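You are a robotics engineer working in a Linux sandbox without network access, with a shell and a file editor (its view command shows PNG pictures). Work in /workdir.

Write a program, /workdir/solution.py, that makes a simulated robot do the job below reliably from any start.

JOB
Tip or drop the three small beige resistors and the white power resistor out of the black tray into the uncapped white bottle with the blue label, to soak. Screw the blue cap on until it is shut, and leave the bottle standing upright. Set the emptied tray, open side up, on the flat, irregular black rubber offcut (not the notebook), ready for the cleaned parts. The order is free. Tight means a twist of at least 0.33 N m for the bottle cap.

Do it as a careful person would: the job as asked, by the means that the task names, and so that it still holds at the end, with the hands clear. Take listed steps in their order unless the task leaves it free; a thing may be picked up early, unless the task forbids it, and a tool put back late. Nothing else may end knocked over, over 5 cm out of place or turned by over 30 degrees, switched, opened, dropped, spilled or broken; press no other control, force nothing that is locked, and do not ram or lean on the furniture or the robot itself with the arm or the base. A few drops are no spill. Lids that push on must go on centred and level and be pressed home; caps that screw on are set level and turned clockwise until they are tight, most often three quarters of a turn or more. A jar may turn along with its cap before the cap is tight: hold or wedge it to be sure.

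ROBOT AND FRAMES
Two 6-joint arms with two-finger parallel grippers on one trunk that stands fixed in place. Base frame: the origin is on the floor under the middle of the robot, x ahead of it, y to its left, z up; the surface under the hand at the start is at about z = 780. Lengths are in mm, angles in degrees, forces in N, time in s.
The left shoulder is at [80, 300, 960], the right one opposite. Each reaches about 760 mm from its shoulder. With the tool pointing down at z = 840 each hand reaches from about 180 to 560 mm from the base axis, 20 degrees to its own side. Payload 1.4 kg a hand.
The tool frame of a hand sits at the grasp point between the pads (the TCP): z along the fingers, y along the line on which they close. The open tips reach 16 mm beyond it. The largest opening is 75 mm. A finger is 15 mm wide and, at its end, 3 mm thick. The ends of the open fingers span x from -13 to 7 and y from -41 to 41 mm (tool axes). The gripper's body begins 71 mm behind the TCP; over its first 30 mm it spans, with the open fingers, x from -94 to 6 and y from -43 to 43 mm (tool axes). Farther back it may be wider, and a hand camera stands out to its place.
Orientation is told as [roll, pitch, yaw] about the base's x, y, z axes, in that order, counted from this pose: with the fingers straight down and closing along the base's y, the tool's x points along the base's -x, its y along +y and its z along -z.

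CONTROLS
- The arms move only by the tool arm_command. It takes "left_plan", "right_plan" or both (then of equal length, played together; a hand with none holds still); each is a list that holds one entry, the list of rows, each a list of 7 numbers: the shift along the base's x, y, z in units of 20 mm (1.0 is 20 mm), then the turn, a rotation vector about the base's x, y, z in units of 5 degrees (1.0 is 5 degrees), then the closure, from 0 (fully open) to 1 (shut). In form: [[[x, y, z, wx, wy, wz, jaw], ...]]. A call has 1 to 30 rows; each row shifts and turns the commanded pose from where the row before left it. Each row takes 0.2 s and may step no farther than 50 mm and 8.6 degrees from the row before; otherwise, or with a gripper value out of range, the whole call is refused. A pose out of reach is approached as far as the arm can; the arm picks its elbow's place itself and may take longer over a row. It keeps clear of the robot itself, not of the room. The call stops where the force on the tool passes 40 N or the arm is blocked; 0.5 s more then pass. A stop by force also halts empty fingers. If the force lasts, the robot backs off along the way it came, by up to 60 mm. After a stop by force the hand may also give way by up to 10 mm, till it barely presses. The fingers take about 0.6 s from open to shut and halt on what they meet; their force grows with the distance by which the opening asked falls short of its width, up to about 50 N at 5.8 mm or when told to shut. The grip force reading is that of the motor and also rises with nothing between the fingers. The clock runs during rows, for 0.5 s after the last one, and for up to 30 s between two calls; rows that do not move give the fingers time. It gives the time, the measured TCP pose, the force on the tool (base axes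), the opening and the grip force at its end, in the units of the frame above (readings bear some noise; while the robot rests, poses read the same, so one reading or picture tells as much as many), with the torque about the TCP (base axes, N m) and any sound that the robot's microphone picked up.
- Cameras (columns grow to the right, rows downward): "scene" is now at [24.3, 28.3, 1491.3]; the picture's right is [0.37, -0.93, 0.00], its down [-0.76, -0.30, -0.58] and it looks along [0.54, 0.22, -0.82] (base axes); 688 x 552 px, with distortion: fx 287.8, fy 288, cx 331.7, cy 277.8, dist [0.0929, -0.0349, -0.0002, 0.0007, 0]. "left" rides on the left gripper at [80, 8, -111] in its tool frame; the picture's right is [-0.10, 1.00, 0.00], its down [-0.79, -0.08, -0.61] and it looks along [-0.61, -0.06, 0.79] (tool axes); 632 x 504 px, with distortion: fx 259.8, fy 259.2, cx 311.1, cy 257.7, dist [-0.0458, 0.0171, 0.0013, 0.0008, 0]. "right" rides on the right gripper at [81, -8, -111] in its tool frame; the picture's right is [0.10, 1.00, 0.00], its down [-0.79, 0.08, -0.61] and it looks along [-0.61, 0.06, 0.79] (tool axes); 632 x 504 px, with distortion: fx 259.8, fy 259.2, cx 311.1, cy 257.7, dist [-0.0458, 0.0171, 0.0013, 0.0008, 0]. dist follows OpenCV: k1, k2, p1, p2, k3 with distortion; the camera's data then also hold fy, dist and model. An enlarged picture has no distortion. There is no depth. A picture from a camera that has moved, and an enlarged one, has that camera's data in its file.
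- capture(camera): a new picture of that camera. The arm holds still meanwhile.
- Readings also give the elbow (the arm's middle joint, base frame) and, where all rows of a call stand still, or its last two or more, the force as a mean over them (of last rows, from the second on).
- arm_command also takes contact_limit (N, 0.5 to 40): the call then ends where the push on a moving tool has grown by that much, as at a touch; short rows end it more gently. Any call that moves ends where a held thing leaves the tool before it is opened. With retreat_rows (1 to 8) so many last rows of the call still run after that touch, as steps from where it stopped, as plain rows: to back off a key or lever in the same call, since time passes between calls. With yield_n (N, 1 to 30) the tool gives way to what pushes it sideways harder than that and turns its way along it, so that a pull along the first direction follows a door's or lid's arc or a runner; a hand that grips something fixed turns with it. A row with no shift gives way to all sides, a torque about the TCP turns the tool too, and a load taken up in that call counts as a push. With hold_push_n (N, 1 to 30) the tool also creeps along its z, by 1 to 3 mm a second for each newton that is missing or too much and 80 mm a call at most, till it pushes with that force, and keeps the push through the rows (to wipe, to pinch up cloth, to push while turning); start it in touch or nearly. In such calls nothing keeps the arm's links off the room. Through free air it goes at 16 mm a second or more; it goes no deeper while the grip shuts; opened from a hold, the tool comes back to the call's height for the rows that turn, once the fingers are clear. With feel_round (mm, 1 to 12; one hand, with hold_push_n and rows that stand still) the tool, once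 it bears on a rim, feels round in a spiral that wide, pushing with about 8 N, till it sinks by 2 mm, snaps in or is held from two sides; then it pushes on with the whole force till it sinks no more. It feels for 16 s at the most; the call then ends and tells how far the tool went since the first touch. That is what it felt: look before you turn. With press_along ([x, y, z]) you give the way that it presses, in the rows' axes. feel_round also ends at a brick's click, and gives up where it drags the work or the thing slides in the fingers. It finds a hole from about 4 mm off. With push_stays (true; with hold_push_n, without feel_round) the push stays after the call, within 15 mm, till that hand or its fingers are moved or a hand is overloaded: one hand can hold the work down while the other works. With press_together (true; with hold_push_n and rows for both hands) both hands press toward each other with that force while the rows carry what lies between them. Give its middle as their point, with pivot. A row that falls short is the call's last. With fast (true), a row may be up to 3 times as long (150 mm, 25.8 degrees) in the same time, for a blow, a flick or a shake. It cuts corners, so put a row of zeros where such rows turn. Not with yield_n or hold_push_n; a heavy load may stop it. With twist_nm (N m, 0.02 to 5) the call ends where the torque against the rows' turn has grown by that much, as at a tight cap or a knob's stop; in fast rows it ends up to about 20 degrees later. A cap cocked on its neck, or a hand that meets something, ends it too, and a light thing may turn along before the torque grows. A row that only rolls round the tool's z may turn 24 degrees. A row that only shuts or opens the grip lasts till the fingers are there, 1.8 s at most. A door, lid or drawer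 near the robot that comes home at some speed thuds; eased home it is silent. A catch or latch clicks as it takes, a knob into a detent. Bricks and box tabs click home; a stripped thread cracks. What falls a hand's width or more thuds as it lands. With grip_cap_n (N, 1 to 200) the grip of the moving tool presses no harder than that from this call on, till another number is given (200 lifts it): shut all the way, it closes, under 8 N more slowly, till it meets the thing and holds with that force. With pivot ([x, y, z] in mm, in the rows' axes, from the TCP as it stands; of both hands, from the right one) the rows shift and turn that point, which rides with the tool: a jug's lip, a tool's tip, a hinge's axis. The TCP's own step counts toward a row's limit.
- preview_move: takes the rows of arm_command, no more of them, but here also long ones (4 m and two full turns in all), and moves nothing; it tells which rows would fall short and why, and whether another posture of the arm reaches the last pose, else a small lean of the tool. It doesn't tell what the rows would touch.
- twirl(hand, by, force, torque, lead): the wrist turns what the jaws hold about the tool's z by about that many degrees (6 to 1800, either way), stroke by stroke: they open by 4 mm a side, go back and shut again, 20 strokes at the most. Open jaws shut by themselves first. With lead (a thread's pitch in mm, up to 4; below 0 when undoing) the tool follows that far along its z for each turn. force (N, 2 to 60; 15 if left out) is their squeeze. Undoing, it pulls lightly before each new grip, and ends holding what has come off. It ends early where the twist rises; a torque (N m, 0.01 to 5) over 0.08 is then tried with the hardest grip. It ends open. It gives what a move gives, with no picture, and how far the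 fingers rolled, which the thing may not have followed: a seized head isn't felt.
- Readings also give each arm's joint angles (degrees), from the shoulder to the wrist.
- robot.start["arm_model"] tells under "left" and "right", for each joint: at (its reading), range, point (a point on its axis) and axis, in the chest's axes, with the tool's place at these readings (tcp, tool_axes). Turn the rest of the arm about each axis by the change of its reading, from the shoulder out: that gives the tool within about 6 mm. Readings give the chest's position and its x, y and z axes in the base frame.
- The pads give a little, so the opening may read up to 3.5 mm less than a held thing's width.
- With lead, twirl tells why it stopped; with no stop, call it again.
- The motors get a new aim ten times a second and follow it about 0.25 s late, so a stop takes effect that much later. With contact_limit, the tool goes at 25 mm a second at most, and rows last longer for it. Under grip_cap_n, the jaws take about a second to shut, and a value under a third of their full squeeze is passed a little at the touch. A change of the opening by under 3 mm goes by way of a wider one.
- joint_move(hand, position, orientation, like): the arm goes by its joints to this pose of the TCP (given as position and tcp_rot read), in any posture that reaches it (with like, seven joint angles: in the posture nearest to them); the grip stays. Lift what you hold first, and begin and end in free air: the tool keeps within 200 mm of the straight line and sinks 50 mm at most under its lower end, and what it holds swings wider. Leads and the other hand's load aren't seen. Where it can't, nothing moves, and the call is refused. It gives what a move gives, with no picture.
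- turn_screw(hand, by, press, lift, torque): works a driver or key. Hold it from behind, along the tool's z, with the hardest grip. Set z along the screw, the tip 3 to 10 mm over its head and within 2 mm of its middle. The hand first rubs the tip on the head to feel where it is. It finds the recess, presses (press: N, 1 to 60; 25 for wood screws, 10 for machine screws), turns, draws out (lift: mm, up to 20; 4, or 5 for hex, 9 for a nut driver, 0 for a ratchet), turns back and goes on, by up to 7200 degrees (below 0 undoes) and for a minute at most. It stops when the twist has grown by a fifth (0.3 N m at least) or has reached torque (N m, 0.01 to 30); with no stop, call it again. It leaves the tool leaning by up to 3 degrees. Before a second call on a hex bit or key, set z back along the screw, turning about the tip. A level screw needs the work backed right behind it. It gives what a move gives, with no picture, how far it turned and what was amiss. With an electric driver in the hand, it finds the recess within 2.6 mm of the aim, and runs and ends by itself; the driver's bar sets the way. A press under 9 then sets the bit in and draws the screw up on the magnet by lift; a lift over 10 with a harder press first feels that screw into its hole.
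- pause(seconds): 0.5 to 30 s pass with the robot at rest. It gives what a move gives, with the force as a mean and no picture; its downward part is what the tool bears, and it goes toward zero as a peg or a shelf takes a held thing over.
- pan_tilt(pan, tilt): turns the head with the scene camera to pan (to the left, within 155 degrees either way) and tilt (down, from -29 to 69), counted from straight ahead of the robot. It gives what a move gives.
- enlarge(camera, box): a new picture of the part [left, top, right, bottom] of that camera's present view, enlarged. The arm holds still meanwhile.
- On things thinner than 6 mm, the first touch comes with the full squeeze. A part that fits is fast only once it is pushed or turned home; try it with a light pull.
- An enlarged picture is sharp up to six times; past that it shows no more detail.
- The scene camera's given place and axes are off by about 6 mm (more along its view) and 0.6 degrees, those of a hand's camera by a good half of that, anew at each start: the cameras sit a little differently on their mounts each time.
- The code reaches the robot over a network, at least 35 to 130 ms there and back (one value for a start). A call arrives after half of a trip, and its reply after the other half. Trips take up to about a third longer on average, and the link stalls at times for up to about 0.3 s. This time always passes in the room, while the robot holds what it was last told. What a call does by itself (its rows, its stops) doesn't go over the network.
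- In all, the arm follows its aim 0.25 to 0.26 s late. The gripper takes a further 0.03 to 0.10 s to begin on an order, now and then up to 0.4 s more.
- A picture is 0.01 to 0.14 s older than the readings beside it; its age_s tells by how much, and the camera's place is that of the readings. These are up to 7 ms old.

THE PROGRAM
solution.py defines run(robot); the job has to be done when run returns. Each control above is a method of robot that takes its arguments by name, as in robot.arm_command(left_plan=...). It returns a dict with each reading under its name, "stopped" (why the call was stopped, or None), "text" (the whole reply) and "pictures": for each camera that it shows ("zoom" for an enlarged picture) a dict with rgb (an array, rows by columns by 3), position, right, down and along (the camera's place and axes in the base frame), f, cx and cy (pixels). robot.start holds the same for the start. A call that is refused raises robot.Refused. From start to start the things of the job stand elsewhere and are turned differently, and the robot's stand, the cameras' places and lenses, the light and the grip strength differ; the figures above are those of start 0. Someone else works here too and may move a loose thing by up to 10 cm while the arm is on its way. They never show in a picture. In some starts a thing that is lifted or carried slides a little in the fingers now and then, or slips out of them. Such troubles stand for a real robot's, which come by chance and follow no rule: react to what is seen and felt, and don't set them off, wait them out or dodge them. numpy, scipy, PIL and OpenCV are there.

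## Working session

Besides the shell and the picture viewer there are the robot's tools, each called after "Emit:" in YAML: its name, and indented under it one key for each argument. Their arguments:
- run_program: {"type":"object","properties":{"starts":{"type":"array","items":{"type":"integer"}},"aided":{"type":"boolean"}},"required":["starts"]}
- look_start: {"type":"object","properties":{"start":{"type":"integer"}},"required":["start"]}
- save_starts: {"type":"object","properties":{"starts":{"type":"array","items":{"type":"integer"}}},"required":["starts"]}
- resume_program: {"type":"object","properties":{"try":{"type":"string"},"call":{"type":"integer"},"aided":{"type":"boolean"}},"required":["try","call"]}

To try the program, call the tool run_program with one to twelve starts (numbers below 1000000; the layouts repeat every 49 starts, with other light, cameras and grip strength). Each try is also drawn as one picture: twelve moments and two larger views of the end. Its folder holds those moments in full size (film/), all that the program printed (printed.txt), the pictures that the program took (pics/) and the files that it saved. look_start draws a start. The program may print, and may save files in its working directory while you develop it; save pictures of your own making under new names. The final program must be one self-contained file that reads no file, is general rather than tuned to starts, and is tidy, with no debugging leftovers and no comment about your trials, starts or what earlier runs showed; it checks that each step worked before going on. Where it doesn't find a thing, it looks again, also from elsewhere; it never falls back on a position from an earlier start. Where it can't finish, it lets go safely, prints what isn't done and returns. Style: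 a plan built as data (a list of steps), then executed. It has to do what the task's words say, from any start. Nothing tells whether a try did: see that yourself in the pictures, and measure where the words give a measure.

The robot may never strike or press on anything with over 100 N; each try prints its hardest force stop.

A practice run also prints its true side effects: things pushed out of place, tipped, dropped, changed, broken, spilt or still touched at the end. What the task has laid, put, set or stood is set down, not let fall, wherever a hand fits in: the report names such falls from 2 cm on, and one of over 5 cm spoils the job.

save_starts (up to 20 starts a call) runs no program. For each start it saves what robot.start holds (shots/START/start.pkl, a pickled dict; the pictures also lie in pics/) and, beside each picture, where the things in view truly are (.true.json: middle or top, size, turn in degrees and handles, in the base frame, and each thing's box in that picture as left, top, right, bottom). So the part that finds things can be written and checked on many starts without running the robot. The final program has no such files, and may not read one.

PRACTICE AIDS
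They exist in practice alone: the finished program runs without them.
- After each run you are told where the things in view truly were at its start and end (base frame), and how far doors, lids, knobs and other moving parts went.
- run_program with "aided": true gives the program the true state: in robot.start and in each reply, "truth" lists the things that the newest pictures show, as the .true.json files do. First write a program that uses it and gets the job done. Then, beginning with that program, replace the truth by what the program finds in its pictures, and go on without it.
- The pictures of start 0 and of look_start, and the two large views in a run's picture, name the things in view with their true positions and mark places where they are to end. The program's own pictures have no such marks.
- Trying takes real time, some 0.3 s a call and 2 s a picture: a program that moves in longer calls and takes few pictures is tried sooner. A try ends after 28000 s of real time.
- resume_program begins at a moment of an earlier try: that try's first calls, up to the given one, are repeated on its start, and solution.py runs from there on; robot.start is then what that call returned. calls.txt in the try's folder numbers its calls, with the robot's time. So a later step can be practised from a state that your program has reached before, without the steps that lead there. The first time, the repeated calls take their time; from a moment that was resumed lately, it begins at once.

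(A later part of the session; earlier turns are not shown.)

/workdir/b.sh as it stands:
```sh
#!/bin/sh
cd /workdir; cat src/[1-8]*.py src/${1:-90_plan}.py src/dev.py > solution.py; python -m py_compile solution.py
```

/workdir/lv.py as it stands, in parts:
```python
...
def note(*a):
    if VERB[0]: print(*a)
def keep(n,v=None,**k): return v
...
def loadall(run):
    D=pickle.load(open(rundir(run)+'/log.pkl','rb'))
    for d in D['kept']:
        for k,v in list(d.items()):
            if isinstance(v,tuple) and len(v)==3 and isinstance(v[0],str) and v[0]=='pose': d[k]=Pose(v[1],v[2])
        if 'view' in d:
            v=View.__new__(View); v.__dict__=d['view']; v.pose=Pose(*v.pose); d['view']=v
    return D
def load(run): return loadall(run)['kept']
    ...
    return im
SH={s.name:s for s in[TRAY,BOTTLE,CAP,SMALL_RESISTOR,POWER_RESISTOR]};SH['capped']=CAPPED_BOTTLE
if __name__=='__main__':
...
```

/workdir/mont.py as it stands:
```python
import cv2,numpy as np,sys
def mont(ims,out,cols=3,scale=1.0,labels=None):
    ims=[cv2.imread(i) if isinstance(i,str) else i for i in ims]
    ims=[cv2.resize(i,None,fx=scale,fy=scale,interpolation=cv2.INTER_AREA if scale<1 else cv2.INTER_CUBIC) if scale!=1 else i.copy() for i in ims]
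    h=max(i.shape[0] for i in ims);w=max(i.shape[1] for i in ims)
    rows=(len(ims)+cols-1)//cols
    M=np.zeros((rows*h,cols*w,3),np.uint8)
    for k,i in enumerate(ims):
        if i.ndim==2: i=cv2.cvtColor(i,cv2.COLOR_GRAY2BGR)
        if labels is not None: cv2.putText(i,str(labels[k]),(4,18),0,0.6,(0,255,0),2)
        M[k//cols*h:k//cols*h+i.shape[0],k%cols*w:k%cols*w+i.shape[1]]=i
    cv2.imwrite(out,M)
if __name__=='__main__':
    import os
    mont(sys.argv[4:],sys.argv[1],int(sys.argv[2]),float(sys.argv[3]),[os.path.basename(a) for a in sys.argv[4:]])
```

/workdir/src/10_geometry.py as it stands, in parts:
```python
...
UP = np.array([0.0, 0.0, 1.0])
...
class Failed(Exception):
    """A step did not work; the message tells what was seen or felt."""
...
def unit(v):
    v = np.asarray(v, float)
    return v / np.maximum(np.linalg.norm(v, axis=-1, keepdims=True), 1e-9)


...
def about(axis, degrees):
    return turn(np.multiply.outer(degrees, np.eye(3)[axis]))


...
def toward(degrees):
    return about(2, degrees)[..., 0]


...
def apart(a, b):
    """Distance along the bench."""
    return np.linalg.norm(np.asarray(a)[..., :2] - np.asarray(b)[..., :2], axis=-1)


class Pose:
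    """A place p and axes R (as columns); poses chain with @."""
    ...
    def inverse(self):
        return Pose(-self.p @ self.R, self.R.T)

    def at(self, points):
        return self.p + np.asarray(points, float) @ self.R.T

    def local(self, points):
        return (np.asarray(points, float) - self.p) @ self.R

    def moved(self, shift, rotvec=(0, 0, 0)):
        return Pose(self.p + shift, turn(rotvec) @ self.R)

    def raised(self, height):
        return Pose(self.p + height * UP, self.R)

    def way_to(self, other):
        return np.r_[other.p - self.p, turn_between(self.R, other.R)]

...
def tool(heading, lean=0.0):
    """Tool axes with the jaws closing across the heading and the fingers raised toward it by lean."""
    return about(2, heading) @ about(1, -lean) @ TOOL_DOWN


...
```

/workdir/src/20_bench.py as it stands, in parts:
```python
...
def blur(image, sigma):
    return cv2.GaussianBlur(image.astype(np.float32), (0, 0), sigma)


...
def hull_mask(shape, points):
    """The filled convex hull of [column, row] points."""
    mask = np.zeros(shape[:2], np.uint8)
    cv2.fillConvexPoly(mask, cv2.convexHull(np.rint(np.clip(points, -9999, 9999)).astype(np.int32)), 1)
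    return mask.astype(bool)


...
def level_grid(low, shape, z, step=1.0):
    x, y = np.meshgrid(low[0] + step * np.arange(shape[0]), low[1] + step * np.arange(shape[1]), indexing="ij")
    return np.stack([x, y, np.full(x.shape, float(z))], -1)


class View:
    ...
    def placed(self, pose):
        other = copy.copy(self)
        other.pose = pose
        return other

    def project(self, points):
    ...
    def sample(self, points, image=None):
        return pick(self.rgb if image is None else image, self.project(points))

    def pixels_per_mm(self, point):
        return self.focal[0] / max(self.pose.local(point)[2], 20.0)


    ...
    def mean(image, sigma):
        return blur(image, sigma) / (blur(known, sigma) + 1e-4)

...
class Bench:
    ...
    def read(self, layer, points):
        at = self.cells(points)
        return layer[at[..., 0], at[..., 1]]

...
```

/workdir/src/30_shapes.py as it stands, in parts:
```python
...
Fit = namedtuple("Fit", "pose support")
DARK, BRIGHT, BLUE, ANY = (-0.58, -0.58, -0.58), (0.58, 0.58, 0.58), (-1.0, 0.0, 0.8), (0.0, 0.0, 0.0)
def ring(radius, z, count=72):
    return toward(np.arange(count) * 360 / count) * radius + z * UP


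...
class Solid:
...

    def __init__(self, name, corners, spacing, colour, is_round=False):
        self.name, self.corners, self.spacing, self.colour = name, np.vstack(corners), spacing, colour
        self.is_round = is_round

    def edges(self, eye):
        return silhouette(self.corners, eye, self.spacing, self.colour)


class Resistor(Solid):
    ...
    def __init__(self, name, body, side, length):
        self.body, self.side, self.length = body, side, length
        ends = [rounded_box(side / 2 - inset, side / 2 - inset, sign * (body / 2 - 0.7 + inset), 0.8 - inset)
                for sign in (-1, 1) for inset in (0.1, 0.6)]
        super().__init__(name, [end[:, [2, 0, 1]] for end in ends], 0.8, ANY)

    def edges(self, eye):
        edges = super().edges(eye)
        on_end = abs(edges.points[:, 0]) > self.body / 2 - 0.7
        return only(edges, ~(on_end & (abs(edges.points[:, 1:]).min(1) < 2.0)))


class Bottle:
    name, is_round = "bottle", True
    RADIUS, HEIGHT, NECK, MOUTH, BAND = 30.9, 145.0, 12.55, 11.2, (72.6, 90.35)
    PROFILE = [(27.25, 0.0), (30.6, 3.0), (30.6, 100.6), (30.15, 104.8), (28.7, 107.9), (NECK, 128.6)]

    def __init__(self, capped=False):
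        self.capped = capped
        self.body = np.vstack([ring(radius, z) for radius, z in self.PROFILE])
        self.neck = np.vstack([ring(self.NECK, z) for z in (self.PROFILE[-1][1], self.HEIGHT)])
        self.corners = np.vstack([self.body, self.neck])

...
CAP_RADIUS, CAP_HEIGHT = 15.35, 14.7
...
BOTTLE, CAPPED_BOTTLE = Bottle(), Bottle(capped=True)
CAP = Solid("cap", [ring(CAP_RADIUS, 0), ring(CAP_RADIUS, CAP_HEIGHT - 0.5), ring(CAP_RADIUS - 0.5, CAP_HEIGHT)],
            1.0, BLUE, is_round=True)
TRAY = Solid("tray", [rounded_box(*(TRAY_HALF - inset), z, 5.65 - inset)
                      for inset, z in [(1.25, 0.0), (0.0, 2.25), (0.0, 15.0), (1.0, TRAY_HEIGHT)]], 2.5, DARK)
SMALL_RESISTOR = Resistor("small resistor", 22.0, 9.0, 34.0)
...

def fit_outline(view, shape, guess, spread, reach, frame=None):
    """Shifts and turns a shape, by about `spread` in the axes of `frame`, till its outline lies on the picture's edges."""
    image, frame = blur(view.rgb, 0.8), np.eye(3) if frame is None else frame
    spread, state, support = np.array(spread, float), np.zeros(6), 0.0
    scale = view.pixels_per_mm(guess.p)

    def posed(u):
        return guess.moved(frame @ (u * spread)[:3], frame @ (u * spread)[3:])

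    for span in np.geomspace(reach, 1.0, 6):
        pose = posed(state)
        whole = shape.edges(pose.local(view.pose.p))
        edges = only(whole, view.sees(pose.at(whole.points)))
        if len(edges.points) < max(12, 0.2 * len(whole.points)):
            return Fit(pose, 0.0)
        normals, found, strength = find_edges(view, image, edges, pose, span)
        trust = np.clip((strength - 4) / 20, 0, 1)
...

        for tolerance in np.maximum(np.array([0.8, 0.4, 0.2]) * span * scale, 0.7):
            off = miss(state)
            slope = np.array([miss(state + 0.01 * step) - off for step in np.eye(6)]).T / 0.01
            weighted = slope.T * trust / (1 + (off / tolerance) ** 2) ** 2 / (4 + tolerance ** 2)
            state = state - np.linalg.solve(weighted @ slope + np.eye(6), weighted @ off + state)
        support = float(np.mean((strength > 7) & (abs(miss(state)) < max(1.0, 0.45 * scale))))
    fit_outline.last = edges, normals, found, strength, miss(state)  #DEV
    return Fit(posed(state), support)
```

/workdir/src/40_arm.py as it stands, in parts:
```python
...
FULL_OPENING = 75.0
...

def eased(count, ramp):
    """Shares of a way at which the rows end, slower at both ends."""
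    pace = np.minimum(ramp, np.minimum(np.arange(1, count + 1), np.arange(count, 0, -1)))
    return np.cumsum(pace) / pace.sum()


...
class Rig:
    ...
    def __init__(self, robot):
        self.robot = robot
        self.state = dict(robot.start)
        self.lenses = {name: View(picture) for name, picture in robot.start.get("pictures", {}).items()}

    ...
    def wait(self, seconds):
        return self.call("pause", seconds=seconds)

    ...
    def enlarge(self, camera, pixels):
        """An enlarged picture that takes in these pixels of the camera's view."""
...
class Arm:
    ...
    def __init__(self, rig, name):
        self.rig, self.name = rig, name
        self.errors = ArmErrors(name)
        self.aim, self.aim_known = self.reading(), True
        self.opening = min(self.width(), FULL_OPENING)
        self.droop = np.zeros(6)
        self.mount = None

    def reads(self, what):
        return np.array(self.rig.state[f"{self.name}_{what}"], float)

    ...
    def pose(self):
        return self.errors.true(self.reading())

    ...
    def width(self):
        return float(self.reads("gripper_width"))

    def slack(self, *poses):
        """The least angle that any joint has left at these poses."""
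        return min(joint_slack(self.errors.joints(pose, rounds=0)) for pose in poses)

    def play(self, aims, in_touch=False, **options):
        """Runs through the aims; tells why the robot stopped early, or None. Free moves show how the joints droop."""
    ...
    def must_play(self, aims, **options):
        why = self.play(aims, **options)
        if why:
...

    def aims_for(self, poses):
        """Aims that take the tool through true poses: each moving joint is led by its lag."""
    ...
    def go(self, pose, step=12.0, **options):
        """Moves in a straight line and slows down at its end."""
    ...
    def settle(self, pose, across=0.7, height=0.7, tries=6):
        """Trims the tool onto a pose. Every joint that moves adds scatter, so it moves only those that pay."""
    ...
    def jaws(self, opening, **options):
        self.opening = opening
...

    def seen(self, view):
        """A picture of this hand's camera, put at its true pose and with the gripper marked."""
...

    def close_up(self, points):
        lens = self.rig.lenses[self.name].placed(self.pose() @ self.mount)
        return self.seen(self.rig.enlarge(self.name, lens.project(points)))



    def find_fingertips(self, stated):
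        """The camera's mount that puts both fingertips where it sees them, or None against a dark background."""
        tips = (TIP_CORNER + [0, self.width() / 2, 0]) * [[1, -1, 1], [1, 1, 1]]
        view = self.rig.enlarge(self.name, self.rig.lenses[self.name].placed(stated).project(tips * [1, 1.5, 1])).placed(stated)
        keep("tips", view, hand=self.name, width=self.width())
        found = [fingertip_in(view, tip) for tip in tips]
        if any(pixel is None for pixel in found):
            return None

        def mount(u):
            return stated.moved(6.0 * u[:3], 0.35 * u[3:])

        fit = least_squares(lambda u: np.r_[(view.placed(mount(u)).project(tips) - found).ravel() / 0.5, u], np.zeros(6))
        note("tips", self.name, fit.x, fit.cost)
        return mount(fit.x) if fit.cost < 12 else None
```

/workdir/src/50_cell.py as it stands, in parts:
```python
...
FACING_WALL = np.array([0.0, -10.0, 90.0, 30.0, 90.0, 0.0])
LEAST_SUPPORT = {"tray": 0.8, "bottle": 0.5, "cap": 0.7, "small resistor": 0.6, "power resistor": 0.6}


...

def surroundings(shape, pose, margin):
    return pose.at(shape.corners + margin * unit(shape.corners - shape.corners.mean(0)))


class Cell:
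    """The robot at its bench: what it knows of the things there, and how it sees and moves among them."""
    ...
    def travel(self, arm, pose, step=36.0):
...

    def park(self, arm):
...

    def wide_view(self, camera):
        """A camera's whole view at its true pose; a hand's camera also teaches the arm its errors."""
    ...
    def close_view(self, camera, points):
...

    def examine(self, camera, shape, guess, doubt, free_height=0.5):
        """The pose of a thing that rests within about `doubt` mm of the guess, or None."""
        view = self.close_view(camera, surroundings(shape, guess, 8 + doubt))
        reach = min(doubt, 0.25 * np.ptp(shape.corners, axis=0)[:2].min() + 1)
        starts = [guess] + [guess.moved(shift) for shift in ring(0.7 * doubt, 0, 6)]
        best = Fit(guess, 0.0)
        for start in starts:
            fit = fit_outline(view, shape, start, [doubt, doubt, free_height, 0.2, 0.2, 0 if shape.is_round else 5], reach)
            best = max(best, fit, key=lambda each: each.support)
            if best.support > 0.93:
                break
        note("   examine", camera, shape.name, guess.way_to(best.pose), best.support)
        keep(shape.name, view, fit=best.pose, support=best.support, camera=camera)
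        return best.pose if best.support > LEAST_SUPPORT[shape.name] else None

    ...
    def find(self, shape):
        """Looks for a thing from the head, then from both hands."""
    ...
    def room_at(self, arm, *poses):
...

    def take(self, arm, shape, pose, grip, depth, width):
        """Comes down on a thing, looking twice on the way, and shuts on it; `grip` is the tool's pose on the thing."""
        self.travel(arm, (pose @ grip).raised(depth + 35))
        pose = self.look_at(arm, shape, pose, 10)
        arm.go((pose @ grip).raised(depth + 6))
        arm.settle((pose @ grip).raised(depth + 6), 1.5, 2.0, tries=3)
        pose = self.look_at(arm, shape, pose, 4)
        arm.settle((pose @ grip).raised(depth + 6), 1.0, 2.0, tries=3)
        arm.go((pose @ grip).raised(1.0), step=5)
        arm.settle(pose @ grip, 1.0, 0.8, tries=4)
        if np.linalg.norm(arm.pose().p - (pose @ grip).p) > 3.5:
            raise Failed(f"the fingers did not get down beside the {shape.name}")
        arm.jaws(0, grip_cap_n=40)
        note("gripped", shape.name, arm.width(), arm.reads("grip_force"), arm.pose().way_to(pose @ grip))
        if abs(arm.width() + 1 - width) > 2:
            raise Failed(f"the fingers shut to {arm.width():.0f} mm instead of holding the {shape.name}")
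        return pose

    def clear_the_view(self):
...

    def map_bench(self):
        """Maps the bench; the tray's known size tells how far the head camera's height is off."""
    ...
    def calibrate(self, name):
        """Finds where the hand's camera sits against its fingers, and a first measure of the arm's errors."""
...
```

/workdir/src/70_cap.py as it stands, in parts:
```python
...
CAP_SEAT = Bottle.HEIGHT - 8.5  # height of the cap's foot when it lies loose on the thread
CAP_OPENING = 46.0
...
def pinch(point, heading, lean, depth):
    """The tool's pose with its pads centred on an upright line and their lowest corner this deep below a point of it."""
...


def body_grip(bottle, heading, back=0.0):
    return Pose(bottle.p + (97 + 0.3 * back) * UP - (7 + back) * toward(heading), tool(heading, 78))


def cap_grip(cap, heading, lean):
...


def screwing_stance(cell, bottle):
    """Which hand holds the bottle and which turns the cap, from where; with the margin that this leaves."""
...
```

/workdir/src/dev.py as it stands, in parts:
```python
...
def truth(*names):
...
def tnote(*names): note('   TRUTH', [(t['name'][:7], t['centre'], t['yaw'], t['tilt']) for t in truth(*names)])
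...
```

```bash
cd /workdir && python - <<'E'
def sub(f,a,b,c=1):
    s=open(f).read(); assert a in s,(f,a); open(f,'w').write(s.replace(a,b,c))
sub('src/40_arm.py','''        return self.seen(self.rig.enlarge(self.name, lens.project(points)))



''','''        return self.seen(self.rig.enlarge(self.name, lens.project(points)))

    def gauge(self, shape, guess, doubt):
        """Where a thing stands as seen from this hand, whatever the errors of the arm."""
        self.rig.wait(0.8)
        view = self.close_up(surroundings(shape, guess, 5 + doubt))
        if self.load:
            view.covered |= hull_mask(view.rgb.shape, view.project(surroundings(self.load.shape, self.load_pose(), 1.5)))
        fit = best_fit(view, shape, guess, [doubt] * 3 + [0.7, 0.7, 0 if shape.is_round else 3])
        note("   gauge", shape.name, guess.way_to(fit.pose), fit.support)
        keep(shape.name, view, fit=fit.pose, support=fit.support)
        if fit.support < shape.least_support:
            raise Failed(f"the {self.name} camera does not see the {shape.name} where it was")
        return fit.pose

    def load_pose(self):
        return self.pose() @ self.load.pose

    def check_load(self):
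        """Sees how the held thing now sits in the fingers."""
        shape, held = self.load
        view = self.close_up(surroundings(shape, self.load_pose(), 12)).placed(self.mount)
        fit = best_fit(view, shape, held, [4, 0.5, 4, 0.5, 8, 0.5])
        note("   in hand", self.width(), fit.pose.p, held.way_to(fit.pose), fit.support)
        keep("held", view, fit=fit.pose, support=fit.support, shape=shape.name)
        if fit.support < shape.least_support:
            raise Failed(f"the {shape.name} is not seen between the fingers")
        self.load = Load(shape, fit.pose)

''')
sub('src/40_arm.py','''        self.mount = None
''','''        self.mount = None
        self.load = None
''')
sub('src/40_arm.py','''

def eased(''','''Load = namedtuple("Load", "shape pose")


def eased(''')
sub('src/30_shapes.py','''    return Fit(posed(state), support)
''','''    return Fit(posed(state), support)


def best_fit(view, shape, guess, spread):
    """Fits a shape from the guess and, unless that fit is plainly right, from around it."""
    spread, draw = np.array(spread, float), np.random.default_rng(2)
    reach = min(spread[:3].max(), 0.25 * np.ptp(shape.corners, axis=0)[:2].min() + 1)
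    best = Fit(guess, 0.0)
    for shift in [np.zeros(6), *(draw.uniform(-0.9, 0.9, (10, 6)) * spread)]:
        fit = fit_outline(view, shape, guess, spread, reach, shift)
        if fit.support > best.support + 0.03:
            best = fit
        if best.support > 0.88:
            break
    return best


def surroundings(shape, pose, margin):
    return pose.at(shape.corners + margin * unit(shape.corners - shape.corners.mean(0)))
''')
sub('src/30_shapes.py','''def fit_outline(view, shape, guess, spread, reach, frame=None):
    """Shifts and turns a shape, by about `spread` in the axes of `frame`, till its outline lies on the picture's edges."""
    image, frame = blur(view.rgb, 0.8), np.eye(3) if frame is None else frame
    spread, state, support = np.array(spread, float), np.zeros(6), 0.0
    scale = view.pixels_per_mm(guess.p)

    def posed(u):
        return guess.moved(frame @ (u * spread)[:3], frame @ (u * spread)[3:])
''','''def fit_outline(view, shape, guess, spread, reach, first_shift=0.0):
    """Shifts and turns a shape, by about `spread`, till its outline lies on the picture's edges."""
    image, scale, spread = blur(view.rgb, 0.8), view.pixels_per_mm(guess.p), np.array(spread, float)
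    state, support = first_shift / np.maximum(spread, 1e-6), 0.0

    def posed(u):
        return guess.moved(*np.split(u * spread, 2))
''')
sub('src/30_shapes.py','''    def __init__(self, name, corners, spacing, colour, is_round=False):
        self.name, self.corners, self.spacing, self.colour = name, np.vstack(corners), spacing, colour
        self.is_round = is_round
''','''    def __init__(self, name, corners, spacing, colour, least_support, is_round=False):
        self.name, self.corners, self.spacing, self.colour = name, np.vstack(corners), spacing, colour
        self.least_support, self.is_round = least_support, is_round
''')
sub('src/30_shapes.py','0.8, ANY)','0.8, ANY, 0.6)')
sub('src/30_shapes.py','1.0, BLUE, is_round=True)','1.0, BLUE, 0.65, is_round=True)')
sub('src/30_shapes.py','2.5, DARK)','2.5, DARK, 0.8)')
sub('src/30_shapes.py','''    name, is_round = "bottle", True''','''    least_support, is_round = 0.5, True''')
sub('src/30_shapes.py','''        self.capped = capped
''','''        self.capped, self.name = capped, "capped bottle" if capped else "bottle"
''')
sub('src/50_cell.py','''def surroundings(shape, pose, margin):
    return pose.at(shape.corners + margin * unit(shape.corners - shape.corners.mean(0)))


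''','')
sub('src/50_cell.py','''LEAST_SUPPORT = {"tray": 0.8, "bottle": 0.5, "cap": 0.7, "small resistor": 0.6, "power resistor": 0.6}
''','')
s=open('src/50_cell.py').read()
a=s.index('        reach = min(doubt, 0.25'); b=s.index('        note("   examine"')
s=s[:a]+'        best = best_fit(view, shape, guess, [doubt, doubt, free_height, 0.2, 0.2, 0 if shape.is_round else 5])\n'+s[b:]
s=s.replace('LEAST_SUPPORT[shape.name]','shape.least_support')
s=s.replace('''instead of holding the {shape.name}")
        return pose''','''instead of holding the {shape.name}")
        arm.load = Load(shape, arm.pose().inverse() @ pose)''')
open('src/50_cell.py','w').write(s)
sub('lv.py',"SH['capped']=CAPPED_BOTTLE","SH['capped']=SH['capped bottle']=CAPPED_BOTTLE")
sub('src/70_cap.py','''(97 + 0.3 * back) * UP - (7 + back) * toward(heading), tool(heading, 78))''','''(99 + 0.3 * back) * UP - (8 + back) * toward(heading), tool(heading, 82))''')
E
cat >> src/70_cap.py <<'E'
def lay_cap_on(cell):
    bottle, cap = cell.find(BOTTLE), cell.find(CAP)
    headings, choices = np.arange(0, 360, 15), []
    for arm in cell.arms.values():
        for lean in (0, 10, 20, 30, 40):
            grips = [pinch(CAP_HEIGHT / 2 * UP, heading, lean, 5.3) for heading in headings]
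            at_neck = max(arm.slack(*(bottle.raised(CAP_SEAT + z) @ grip for z in (0, 45))) for grip in grips)
            for grip in grips:
                way = [cap.raised(z) @ grip for z in (0, 25, 50)]
                ease = min(at_neck, arm.slack(*way), 20)
                if ease > 4:
                    choices.append((min(cell.room_at(arm, *way), 25) + 0.5 * ease - 0.1 * lean, arm, grip))
    score, arm, grip = max(choices, key=lambda choice: choice[0])
    note("cap grip", score, arm.name, grip)
    arm.jaws(CAP_OPENING)
    cell.take(arm, CAP, cap, grip, 14, 2 * CAP_RADIUS)
    arm.go(arm.pose().raised(50))
    arm.check_load()

    def over_neck(height, yaw):
        return bottle @ Pose((Bottle.HEIGHT + height) * UP, about(2, yaw)) @ arm.load.pose.inverse()

    def compare():  #DEV
        T={t['name']:np.array(t['centre']) for t in truth('bottle')}  #DEV
        if len(T)>1: true=T['bottle cap']-T['alcohol bottle']-[0,0,80]; note('COMPARE true',true,'true-seen',true-arm.load_pose().p+bottle.at([0,0,145])); tnote('bottle')  #DEV

    yaw = max(headings, key=lambda each: arm.slack(over_neck(35, each), over_neck(-10, each)))
    cell.travel(arm, over_neck(35, yaw), step=25)
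    bottle = arm.gauge(BOTTLE, bottle, 10)
    arm.go(over_neck(10, yaw))
    for _ in range(5):
        arm.settle(over_neck(6, yaw), 0.5, 1.5)
        bottle = arm.gauge(BOTTLE, bottle, 4)
        arm.check_load()
        compare()  #DEV
        if apart(arm.pose().p, over_neck(6, yaw).p) < 1.0:
            break
    arm.go(over_neck(-9, yaw), step=3, in_touch=True)
    note('z', arm.pose().way_to(over_neck(0, yaw))); compare()  #DEV
    arm.jaws(CAP_OPENING)
    arm.load = None
    arm.go(arm.pose().raised(30))
    bottle = arm.gauge(CAPPED_BOTTLE, bottle, 4)
    note("seat", bottle.local(arm.gauge(CAP, bottle.raised(CAP_SEAT), 4).p)); tnote('bottle')


def hold_bottle(cell, arm, bottle, heading):
    arm.jaws(FULL_OPENING)
    cell.travel(arm, body_grip(bottle, heading, 80))
    bottle = arm.gauge(CAPPED_BOTTLE, bottle, 12)
    for back in (35, 0):
        arm.go(body_grip(bottle, heading, back), step=8)
        arm.settle(body_grip(bottle, heading, back), 1.0, 1.5, tries=3)
        bottle = arm.gauge(CAPPED_BOTTLE, bottle, 4)
        arm.settle(body_grip(bottle, heading, back), 1.0, 1.5, tries=3)
    arm.jaws(68)
    arm.jaws(0, grip_cap_n=6)
    arm.jaws(0, grip_cap_n=40)
    note("held", arm.width()); tnote("bottle")
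    return bottle


E
cat > src/x9.py <<'E'
def run(robot):
    cell=Cell(robot); cell.clear_the_view(); cell.map_bench(); rig=cell.rig
    cell.find(BOTTLE)
    cell.calibrate('right'); cell.calibrate('left')
    lay_cap_on(cell)
    bottle=cell.places['bottle']
    m,st=screwing_stance(cell,bottle); note(m,st); hold,arm=st.holder,st.turner
    cell.park(arm)
    b2=hold_bottle(cell,hold,bottle,st.hold_heading)
    cap=bottle.raised(CAP_SEAT); h0=st.first_heading
    cell.travel(arm,cap_grip(cap,h0,st.lean).raised(25))
    cap=arm.gauge(CAP,cap,8); arm.go(cap_grip(cap,h0,st.lean),step=6)
    cell.wide_view('scene'); keep('head',cell.close_view('scene',bottle.at(ring(130,150))))
    note('SCREW')
    for k in range(12):
        cap=arm.gauge(CAP,Pose(cap.p),4)
        arm.settle(cap_grip(cap,h0,st.lean),1,1,tries=3); arm.jaws(0,grip_cap_n=200); note('grip',arm.width(),arm.reads('grip_force'),arm.reads('torque').tolist())
        for h in h0-np.arange(10,71,10):
            why=arm.play(arm.aims_for([cap_grip(cap,h+d,st.lean) for d in (5,0)]),in_touch=True)
            T={t['name'][:3]:t for t in truth('bottle')}
            note('  T',h-h0,arm.reads('torque').tolist(),hold.reads('torque').tolist(),'lag',arm.pose().way_to(cap_grip(cap,h,st.lean)),[(t['centre'],t['yaw'],t['tilt']) for t in T.values()])
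            if why or abs(arm.reads('torque')[2])>1.2: break
        else:
            arm.jaws(CAP_OPENING); arm.must_play(arm.aims_for([cap_grip(cap,h,st.lean) for h in h0-70+70*eased(12,3)])); continue
        break
    keep('head',cell.close_view('scene',bottle.at(ring(130,150))))
    arm.jaws(48); arm.go(arm.pose().raised(30)); cell.park(arm)
    hold.jaws(75); hold.go(body_grip(b2,st.hold_heading,80)); b2=hold.gauge(CAPPED_BOTTLE,b2,6); note('seat',b2.local(hold.gauge(CAP,b2.raised(CAP_SEAT-3),3).p)); cell.wide_view('scene'); tnote('bottle')
E
./b.sh x9
```

```text
(no output)
```

Emit:
run_program:
  starts: [37]
  aided: true

```text
start 37: the program ran to its end; ended at 187 s after 129 calls; force stops 0; side effects: alcohol is still touched; picture: runs/012_start37/film.png
truly, at the start (base frame, mm): small resistor middle [480.0, -123.0, 788.0], turned 153.0 degrees; alcohol bottle middle [382.0, 211.0, 852.0], turned 95.0 degrees; small resistor middle [469.0, -145.0, 788.0], turned 153.0 degrees; small resistor middle [446.0, -190.0, 788.0], turned 153.0 degrees; power resistor middle [458.0, -167.0, 789.0], turned 153.0 degrees; screw tray middle [460.0, -163.0, 788.0], turned 153.0 degrees; antistatic rubber offcut middle [405.0, 14.0, 781.0], turned -90.0 degrees; bottle cap middle [470.0, 160.0, 787.0], turned -90.0 degrees; nine volt battery middle [660.0, -194.0, 804.0], turned -102.0 degrees; marker pen middle [645.0, 146.0, 789.0], turned 28.0 degrees; blackened fuse middle [620.0, -500.0, 783.0], turned 10.0 degrees; empty antistatic bag middle [450.0, 0.0, 784.0], turned -52.0 degrees; notebook middle [720.0, 336.0, 786.0], turned -77.0 degrees; glass fuse middle [630.0, -600.0, 783.0], turned -20.0 degrees; lithium cell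 middle [797.0, -333.0, 794.0], turned -86.0 degrees; cross screwdriver middle [730.0, -64.0, 795.0], turned -28.0 degrees
truly, at the end (base frame, mm): alcohol bottle middle [380.0, 212.0, 852.0], turned 95.0 degrees; screw tray middle [460.0, -163.0, 788.0], turned 153.0 degrees; antistatic rubber offcut middle [405.0, 14.0, 781.0], turned -90.0 degrees; bottle cap middle [380.0, 212.0, 924.0], turned -14.0 degrees; empty antistatic bag middle [450.0, 0.0, 784.0], turned -52.0 degrees; marker pen middle [645.0, 146.0, 789.0], turned 28.0 degrees; notebook middle [720.0, 336.0, 786.0], turned -77.0 degrees; pliers middle [723.0, 54.0, 788.0], turned 18.0 degrees; cross screwdriver middle [730.0, -64.0, 795.0], turned -28.0 degrees
4)
  File "solution.py", line 946, in gauge
    raise Failed(f"the {self.name} camera does not see the {shape.name} where it was")
<run_path>.Failed: the left camera does not see the cap where it was
```

```bash
cd /workdir && grep -v "go \|settle\|match\|route\| fix " runs/012_start37/say.txt | cut -c1-200 | sed 's/\.0,/,/g; s/\.0\]/]/g' | tail -n +10 | head -80; python lv.py 12
```

```text
[58]    examine scene bottle [ 1.1 -0.9  0.2 -0.2 -0.   0. ] 0.77
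[58] found bottle <[381.1 202.1 780.2] x[1, 0, 0] z[-0, 0, 1]>
[60]    examine scene cap [-2.7 -1.5 -0.  -0.  -0.   0. ] 0.95
[60] found cap <[468.9 150.3 780. ] x[1, 0, 0] z[-0, 0, 1]>
[60] cap grip 31.33 left <[-1.2  4.4 18.7] x[-0.25, 0.95, -0.17] z[0.04, -0.17, -0.98]>
[65]    examine left cap [ 0.3 -0.6 -0.  -0.  -0.   0. ] 0.98
[72]    examine left cap [ 0.   0.2  0.2 -0.  -0.   0. ] 1.0
[80] gripped cap 30.0 36.0 [-0.7  0.5 -0.8 -0.3 -0.2  0.3]
[82]    in hand 30.0 [ 1.2  0.4 19.3] [ 1.7  0.9 -0.6  0.1 -3.3 -0. ] 1.0
[85]    gauge bottle [-1.3 -0.5 -1.3 -0.2 -0.2  0. ] 0.96
[91]    gauge bottle [ 0.7 -0.5 -0.1 -0.1 -0.1  0. ] 0.99
[92]    in hand 30.0 [ 1.2  0.4 19.4] [-0.   0.   0.1  0.  -0.3 -0. ] 1.0
[92] COMPARE true [0. 0. 7.] true-seen [-0.  -0.2  1.1]
[92]    TRUTH [('alcohol', [382, 211, 852], 95, 0), ('bottle ', [382, 211, 939], -14, 3)]
[93] z [-0.9 -0.1  8.8 -0.2  0.  -0.8]
[93] COMPARE true [ 1.  0. -9.] true-seen [ 0.1 -0.2 -0.2]
[93]    TRUTH [('alcohol', [382, 211, 853], 95, 1), ('bottle ', [383, 211, 924], -14, 1)]
[97]    gauge capped bottle [-2.   0.5  0.1 -0.   0.   0. ] 0.96
[99]    gauge cap [-1.1  1.4 -0.1 -0.  -0.4  0. ] 1.0
[99] seat [ -0.3   0.1 136.4]
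[99]    TRUTH [('alcohol', [380, 211, 852], 95, 0), ('bottle ', [380, 211, 924], -14, 0)]
[99] 10.46 Stance(holder=<<run_path>.Arm object at 0x7fa85527a850>, hold_heading=np.float64(102.40116354455566), turner=<<run_path>.Arm object at 0x7fa8558adfd0>, lean=45, first_heading=np.int64(340))
[105]    gauge capped bottle [-2.6  0.8 -1.4 -0.1  0.1 -0. ] 0.95
[111]    gauge capped bottle [ 0.5 -0.1  1.  -0.2 -0.   0. ] 0.93
[117]    gauge capped bottle [-0.7  0.2 -0.8 -0.   0.1  0. ] 0.95
[121] held 61.3
[121]    TRUTH [('alcohol', [380, 211, 852], 95, 0), ('bottle ', [380, 211, 924], -14, 0)]
[124]    gauge cap [-5.6  1.9 -1.9 -0.4 -0.5  0. ] 0.74
[127] SCREW
[129]    gauge cap [-2.8  0.9 -0.7 -0.5 -0.1  0. ] 0.6
[129] Traceback (most recent call last):
  File "solution.py", line 1444, in run
    try: _run(Logged(robot))
         ~~~~^^^^^^^^^^^^^^^
  File "solution.py", line 1400, in run
    cap=arm.gauge(CAP,Pose(cap.p),4)
  File "solution.py", line 946, in gauge
    raise Failed(f"the {self.name} camera does not see the {shape.name} where it was")
<run_path>.Failed: the left camera does not see the cap where it was

0:scene 1:map 2:map 3:map 4:map 5:map 6:map 7:map 8:scene 9:tray 10:tray 11:scene 12:bottle 13:bottle 14:tips 15:tips 16:wide 17:wide 18:wide 19:tips 20:tips 21:wide 22:wide 23:wide 24:scene 25:bottle 26:scene 27:cap 28:wide 29:cap 30:wide 31:cap 32:held 33:bottle 34:bottle 35:held 36:capped bottle 37:cap 38:capped bottle 39:capped bottle 40:capped bottle 41:cap 42:scene 43:head 44:cap
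```

```bash
cd /workdir && python lv.py 12 3 0.75 34 37 40 41 43 44
```

```text
(no output)
```

View /workdir/v/a.png

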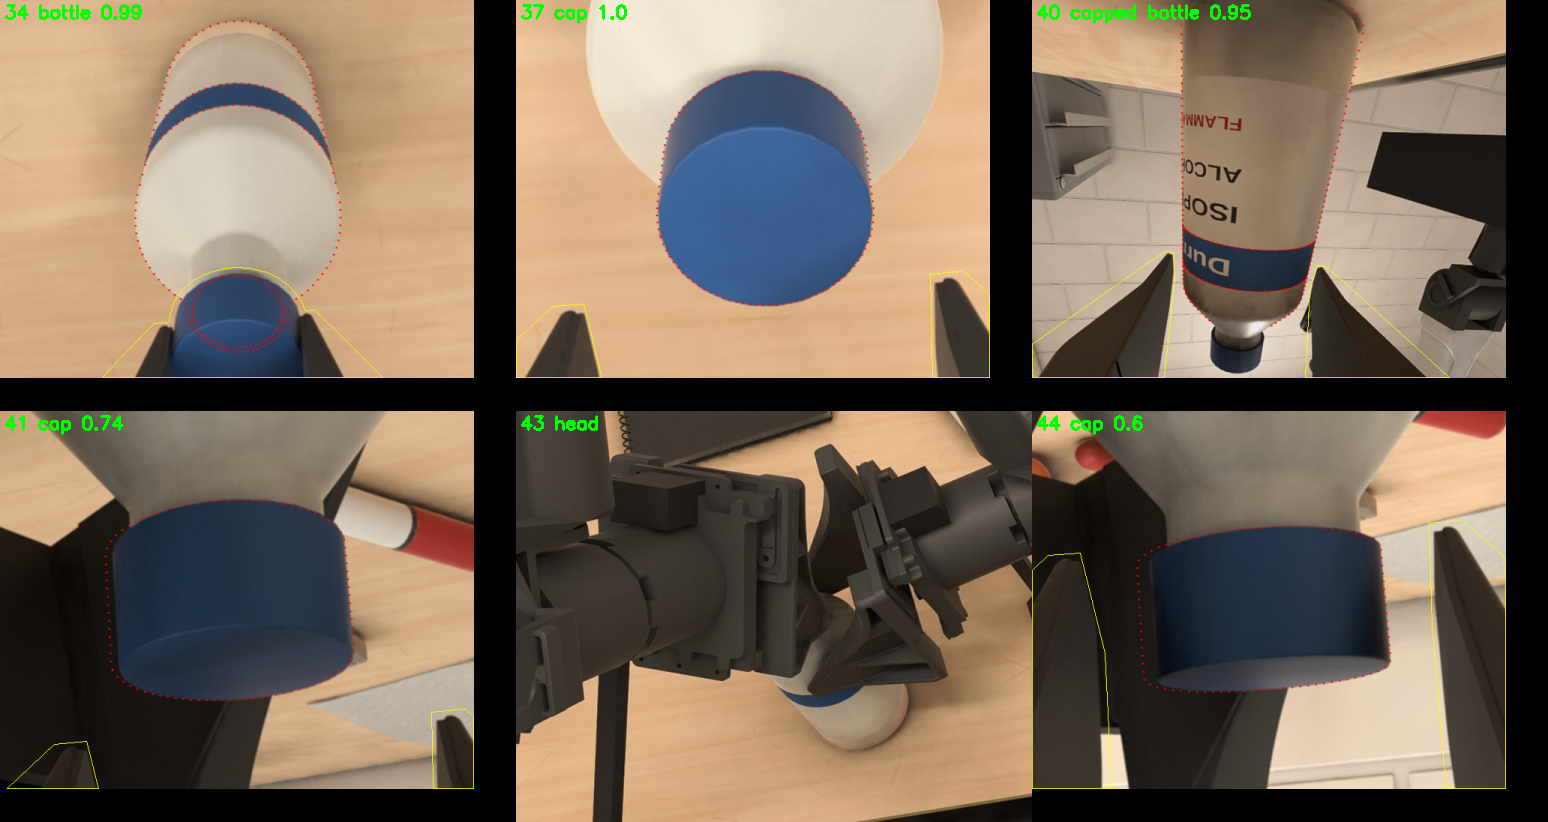

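```bash
cd /workdir && python - <<'E'
def sub(f,a,b,c=1):
    s=open(f).read(); assert a in s,(f,a); open(f,'w').write(s.replace(a,b,c))
sub('src/x9.py','cap=arm.gauge(CAP,cap,8);','cap=Pose(arm.gauge(CAPPED_BOTTLE,bottle,8).at(CAP_SEAT*UP));')
sub('src/x9.py','cap=arm.gauge(CAP,Pose(cap.p),4)','cap=Pose(arm.gauge(CAPPED_BOTTLE,cap.raised(-CAP_SEAT),4).at(CAP_SEAT*UP)); keep("capv",arm.close_up(surroundings(CAP,cap,12)))')
sub('src/30_shapes.py','least_support, is_round = 0.5, True','least_support, is_round = 0.45, True')
E
./b.sh x9
```

```text
(no output)
```

Emit:
run_program:
  starts: [37]
  aided: true

```text
start 37: the program ran to its end; ended at 265 s after 199 calls; force stops 0; side effects: none; picture: runs/013_start37/film.png
truly, at the start (base frame, mm): small resistor middle [480.0, -123.0, 788.0], turned 153.0 degrees; alcohol bottle middle [382.0, 211.0, 852.0], turned 95.0 degrees; small resistor middle [469.0, -145.0, 788.0], turned 153.0 degrees; small resistor middle [446.0, -190.0, 788.0], turned 153.0 degrees; power resistor middle [458.0, -167.0, 789.0], turned 153.0 degrees; screw tray middle [460.0, -163.0, 788.0], turned 153.0 degrees; antistatic rubber offcut middle [405.0, 14.0, 781.0], turned -90.0 degrees; bottle cap middle [470.0, 160.0, 787.0], turned -90.0 degrees; nine volt battery middle [660.0, -194.0, 804.0], turned -102.0 degrees; marker pen middle [645.0, 146.0, 789.0], turned 28.0 degrees; blackened fuse middle [620.0, -500.0, 783.0], turned 10.0 degrees; empty antistatic bag middle [450.0, 0.0, 784.0], turned -52.0 degrees; notebook middle [720.0, 336.0, 786.0], turned -77.0 degrees; glass fuse middle [630.0, -600.0, 783.0], turned -20.0 degrees; lithium cell middle [797.0, -333.0, 794.0], turned -86.0 degrees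; cross screwdriver middle [730.0, -64.0, 795.0], turned -28.0 degrees
truly, at the end (base frame, mm): alcohol bottle middle [388.0, 210.0, 852.0], turned 90.0 degrees; small resistor middle [446.0, -190.0, 788.0], turned 153.0 degrees; power resistor middle [458.0, -167.0, 789.0], turned 153.0 degrees; screw tray middle [460.0, -163.0, 788.0], turned 153.0 degrees; antistatic rubber offcut middle [405.0, 14.0, 781.0], turned -90.0 degrees; bottle cap middle [388.0, 210.0, 921.0], turned 56.0 degrees; empty antistatic bag middle [450.0, 0.0, 784.0], turned -52.0 degrees; marker pen middle [645.0, 146.0, 789.0], turned 28.0 degrees; pliers middle [723.0, 54.0, 788.0], turned 18.0 degrees; cross screwdriver middle [730.0, -64.0, 795.0], turned -28.0 degrees; notebook middle [720.0, 336.0, 786.0], turned -77.0 degrees; nine volt battery middle [660.0, -194.0, 804.0], turned -102.0 degrees
```

```bash
cd /workdir && cat > say.sh <<'E'
#!/bin/sh
# say.sh RUN START [pattern to start from]
f=$(ls -d /workdir/runs/$(printf %03d $1)_start$2)/say.txt
sed -n "/${3:-.}/,\$p" $f | grep -v "${X:-  go \|  settle\|  match\|  route\|  fix }" | sed 's/\.0,/,/g; s/\.0\]/]/g; s/   */ /g' | cut -c1-${W:-190}
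E
chmod +x say.sh; ./say.sh 13 37 held
```

```text
[118] held 61.3
[118] TRUTH [('alcohol', [382, 211, 852], 95, 0), ('bottle ', [382, 211, 924], -29, 0)]
[121] gauge capped bottle [ 0.2 -1.6 -4. -0.3 0.1 0. ] 0.81
[124] SCREW
[126] gauge capped bottle [-0.2 -1. -0.3 -0.4 -0.1 0. ] 0.82
[129] grip 29.7 51.7 [0.07, 0.13, -0.04]
[130] T -10 [0, 0.07, 0.08] [-0.14, -0.06, 0.01] lag [-0.9 -0.2 -0.6 -0. 0.3 -0.7] [([382, 211, 853], 95, 0), ([382, 211, 924], -39, 0)]
[131] T -20 [0.02, -0.11, 0.09] [0.02, 0.01, 0.02] lag [-0.9 -0.1 -0.4 0. -0.1 -0.4] [([382, 211, 853], 94, 0), ([383, 211, 924], -50, 0)]
[132] T -30 [0.04, -0.09, 0.06] [-0.11, 0.01, -0.08] lag [-0.6 -0.2 -0.3 0. -0. 0. ] [([382, 211, 853], 94, 0), ([383, 211, 924], -60, 0)]
[133] T -40 [0.11, -0.19, 0.09] [0.05, 0.13, 0.05] lag [-0.4 -0.2 -0.5 0.1 0. -0.3] [([382, 211, 853], 94, 0), ([383, 211, 923], -70, 0)]
[134] T -50 [0.04, -0.12, 0.1] [-0.12, 0.06, -0.01] lag [ 0.1 0.9 -0.6 0. 0. -0.3] [([383, 211, 853], 94, 0), ([383, 211, 923], -79, 0)]
[135] T -60 [-0.01, -0.25, 0.09] [-0.01, 0.18, -0.02] lag [ 0.2 1.2 -1. -0. -0.1 -0.1] [([383, 211, 853], 94, 0), ([383, 211, 923], -90, 1)]
[136] T -70 [0.06, -0.04, 0.05] [-0.01, 0.03, -0.08] lag [-0.2 0. -1.4 0. 0.1 -0.1] [([383, 211, 853], 94, 0), ([383, 211, 923], -100, 1)]
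[140] gauge capped bottle [ 0.8 -0.9 0.6 -0.3 0.1 0. ] 0.78
[142] grip 29.7 52.3 [-0.03, -0.04, -0.04]
[143] T -10 [-0.07, -0.02, 0.15] [-0.01, 0.06, -0.07] lag [-0.8 -0.1 -0.4 -0.2 0. -0.4] [([384, 210, 853], 94, 1), ([385, 210, 923], -110, 1)]
[144] T -20 [-0.11, -0.18, 0.16] [0, 0.16, -0.01] lag [-0.5 0.1 -0.2 -0.2 -0.2 -0.4] [([384, 210, 853], 94, 1), ([385, 210, 923], -120, 1)]
[145] T -30 [0.04, -0.06, 0.1] [-0.08, 0.11, -0.01] lag [-0.7 0.1 -0.1 0. -0.2 -0.4] [([384, 210, 853], 94, 1), ([385, 210, 923], -130, 1)]
[146] T -40 [-0.04, -0.24, 0.11] [0.17, 0.17, -0.02] lag [-0.5 -0.2 -0.3 -0.1 -0.3 -0.4] [([384, 210, 853], 94, 1), ([385, 210, 923], -140, 1)]
[147] T -50 [0.05, 0.09, 0.1] [0.01, -0.08, -0.16] lag [-0.3 0. -0.6 -0. -0.1 -0.5] [([384, 210, 853], 94, 1), ([385, 209, 923], -150, 1)]
[148] T -60 [-0.03, 0.07, 0.06] [-0.08, -0.1, -0.18] lag [ 0.2 -0.4 -0.7 0. 0. -0.3] [([384, 210, 853], 94, 1), ([384, 210, 923], -160, 1)]
[149] T -70 [-0.08, -0.05, 0.09] [0.1, 0.09, -0.09] lag [ 0.3 0.7 -1.1 -0.2 -0.2 0.1] [([384, 211, 853], 94, 1), ([384, 210, 923], -170, 1)]
[153] gauge capped bottle [ 1.1 -0.8 0.3 0. 0. 0. ] 0.69
[155] grip 29.7 52.2 [-0.07, 0.06, -0.08]
[156] T -10 [-0.05, -0.11, 0.11] [0.06, 0.13, -0.08] lag [ 0.4 -0.4 0. -0.3 -0.3 -0.3] [([384, 210, 853], 94, 1), ([385, 209, 923], -180, 1)]
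[157] T -20 [0.06, 0.01, 0.13] [-0.07, -0.03, 0.01] lag [ 0.3 -0.6 0.2 -0.2 -0.2 -0.5] [([384, 210, 853], 94, 1), ([385, 209, 923], 170, 1)]
[158] T -30 [0, -0.06, 0.1] [-0.06, 0.05, -0.02] lag [ 0.6 -0.6 0.2 -0.2 -0.3 -0.3] [([384, 210, 853], 94, 1), ([385, 209, 922], 160, 1)]
[159] T -40 [0.05, -0.02, 0.05] [-0.11, 0.04, -0.01] lag [ 0.6 -0.5 0.1 -0.1 -0.3 -0.6] [([384, 210, 853], 94, 1), ([385, 209, 922], 150, 1)]
[160] T -50 [0, 0.02, 0.09] [-0.04, 0, -0.07] lag [ 0.8 -1. -0.2 -0.1 -0.2 -0.8] [([384, 211, 853], 94, 1), ([385, 209, 922], 141, 1)]
[161] T -60 [0.02, 0.11, 0.06] [-0.03, -0.06, -0.14] lag [ 0.8 -0.9 -0.5 -0.1 -0.1 -0.8] [([384, 211, 853], 94, 1), ([385, 209, 922], 131, 1)]
[162] T -70 [-0.02, 0.06, 0.04] [0.01, -0.04, -0.12] lag [ 0.9 -1.3 -0.5 -0. -0.2 -0.3] [([384, 211, 853], 94, 1), ([385, 210, 922], 120, 1)]
[166] gauge capped bottle [ 0.5 0. -0. 0. -0.1 0. ] 0.7
[171] grip 29.4 52.5 [-0.07, -0.04, 0]
[172] T -10 [-0.02, -0.12, 0.11] [-0.07, 0.07, 0.04] lag [-0.3 -0.5 -0.2 -0.2 -0.1 -0.1] [([384, 210, 853], 94, 1), ([385, 209, 922], 110, 1)]
[173] T -20 [-0.01, -0.11, 0.08] [-0.01, 0.07, -0.05] lag [ 0.1 -0.4 -0.3 -0.2 -0.3 -0.4] [([384, 210, 853], 94, 1), ([385, 209, 922], 100, 1)]
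[174] T -30 [-0.06, 0.03, 0.15] [0.11, 0.05, -0.09] lag [ 0.4 0.3 -0.1 -0.3 -0.2 -0.4] [([385, 210, 853], 94, 1), ([385, 209, 922], 90, 1)]
[175] T -40 [0.07, -0.07, 0.27] [-0.08, 0.04, -0.15] lag [ 0.1 -0.3 -0.6 0. -0.5 -0.7] [([385, 211, 853], 94, 1), ([386, 209, 922], 80, 1)]
[176] T -50 [0.01, -0.07, 0.53] [-0.11, 0.07, -0.37] lag [-0.2 -0.9 -0.8 0.1 -0.7 -1.4] [([385, 211, 853], 94, 1), ([386, 210, 921], 71, 1)]
[177] T -60 [0.07, -0.15, 0.66] [-0.09, 0.21, -0.51] lag [-1.2 -0.9 -0.8 0.3 -1. -1.9] [([386, 211, 853], 93, 1), ([387, 211, 921], 62, 1)]
[178] T -70 [-0.04, 0.06, 1.04] [0.04, 0.04, -0.86] lag [-3.4 -2.3 -1.2 0.4 -1. -3.1] [([390, 212, 853], 92, 1), ([391, 211, 921], 57, 1)]
[182] gauge capped bottle [ 3.7 1.4 -0.1 0.1 -0.2 0. ] 0.72
[187] grip 29.7 52.2 [0, 0.03, -0.06]
[188] T -10 [0.02, -0.3, 1.25] [0.06, 0.22, -0.99] lag [-5.9 -3.9 -0.4 1.2 -0.2 -5.3] [([394, 213, 853], 89, 1), ([394, 215, 921], 54, 1)]
[196] gauge capped bottle [ 8.6 -1.9 1.1 0.2 -0. 0. ] 0.9
[198] gauge cap [0.8 1.1 0.5 0.1 0. 0. ] 0.66
[198] seat [ -0. -0. 134.]
[199] TRUTH [('alcohol', [388, 210, 852], 90, 0), ('bottle ', [388, 210, 921], 56, 0)]
```

```bash
cd /workdir && cat > t12.py <<'E'
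from lv import *
ims=[]
for run in ['13','10.16']:
    D=loadall(run);T={t['name']:t for t in D['truth']};o=np.array(T['antistatic rubber offcut']['centre'])
    v=[l['view'] for l in D['kept'] if l['name']=='map'][2]
    g=level_grid(o[:2]-[150,130],(750,650),782,.4)
    im=v.sample(g)[::-1,::-1,::-1].copy(); cv2.circle(im,(325,375),4,(0,0,255),-1); ims.append(im)
mont(ims,'v/a.png',2,1,['37','16'])
E
python t12.py
```

```text
(no output)
```

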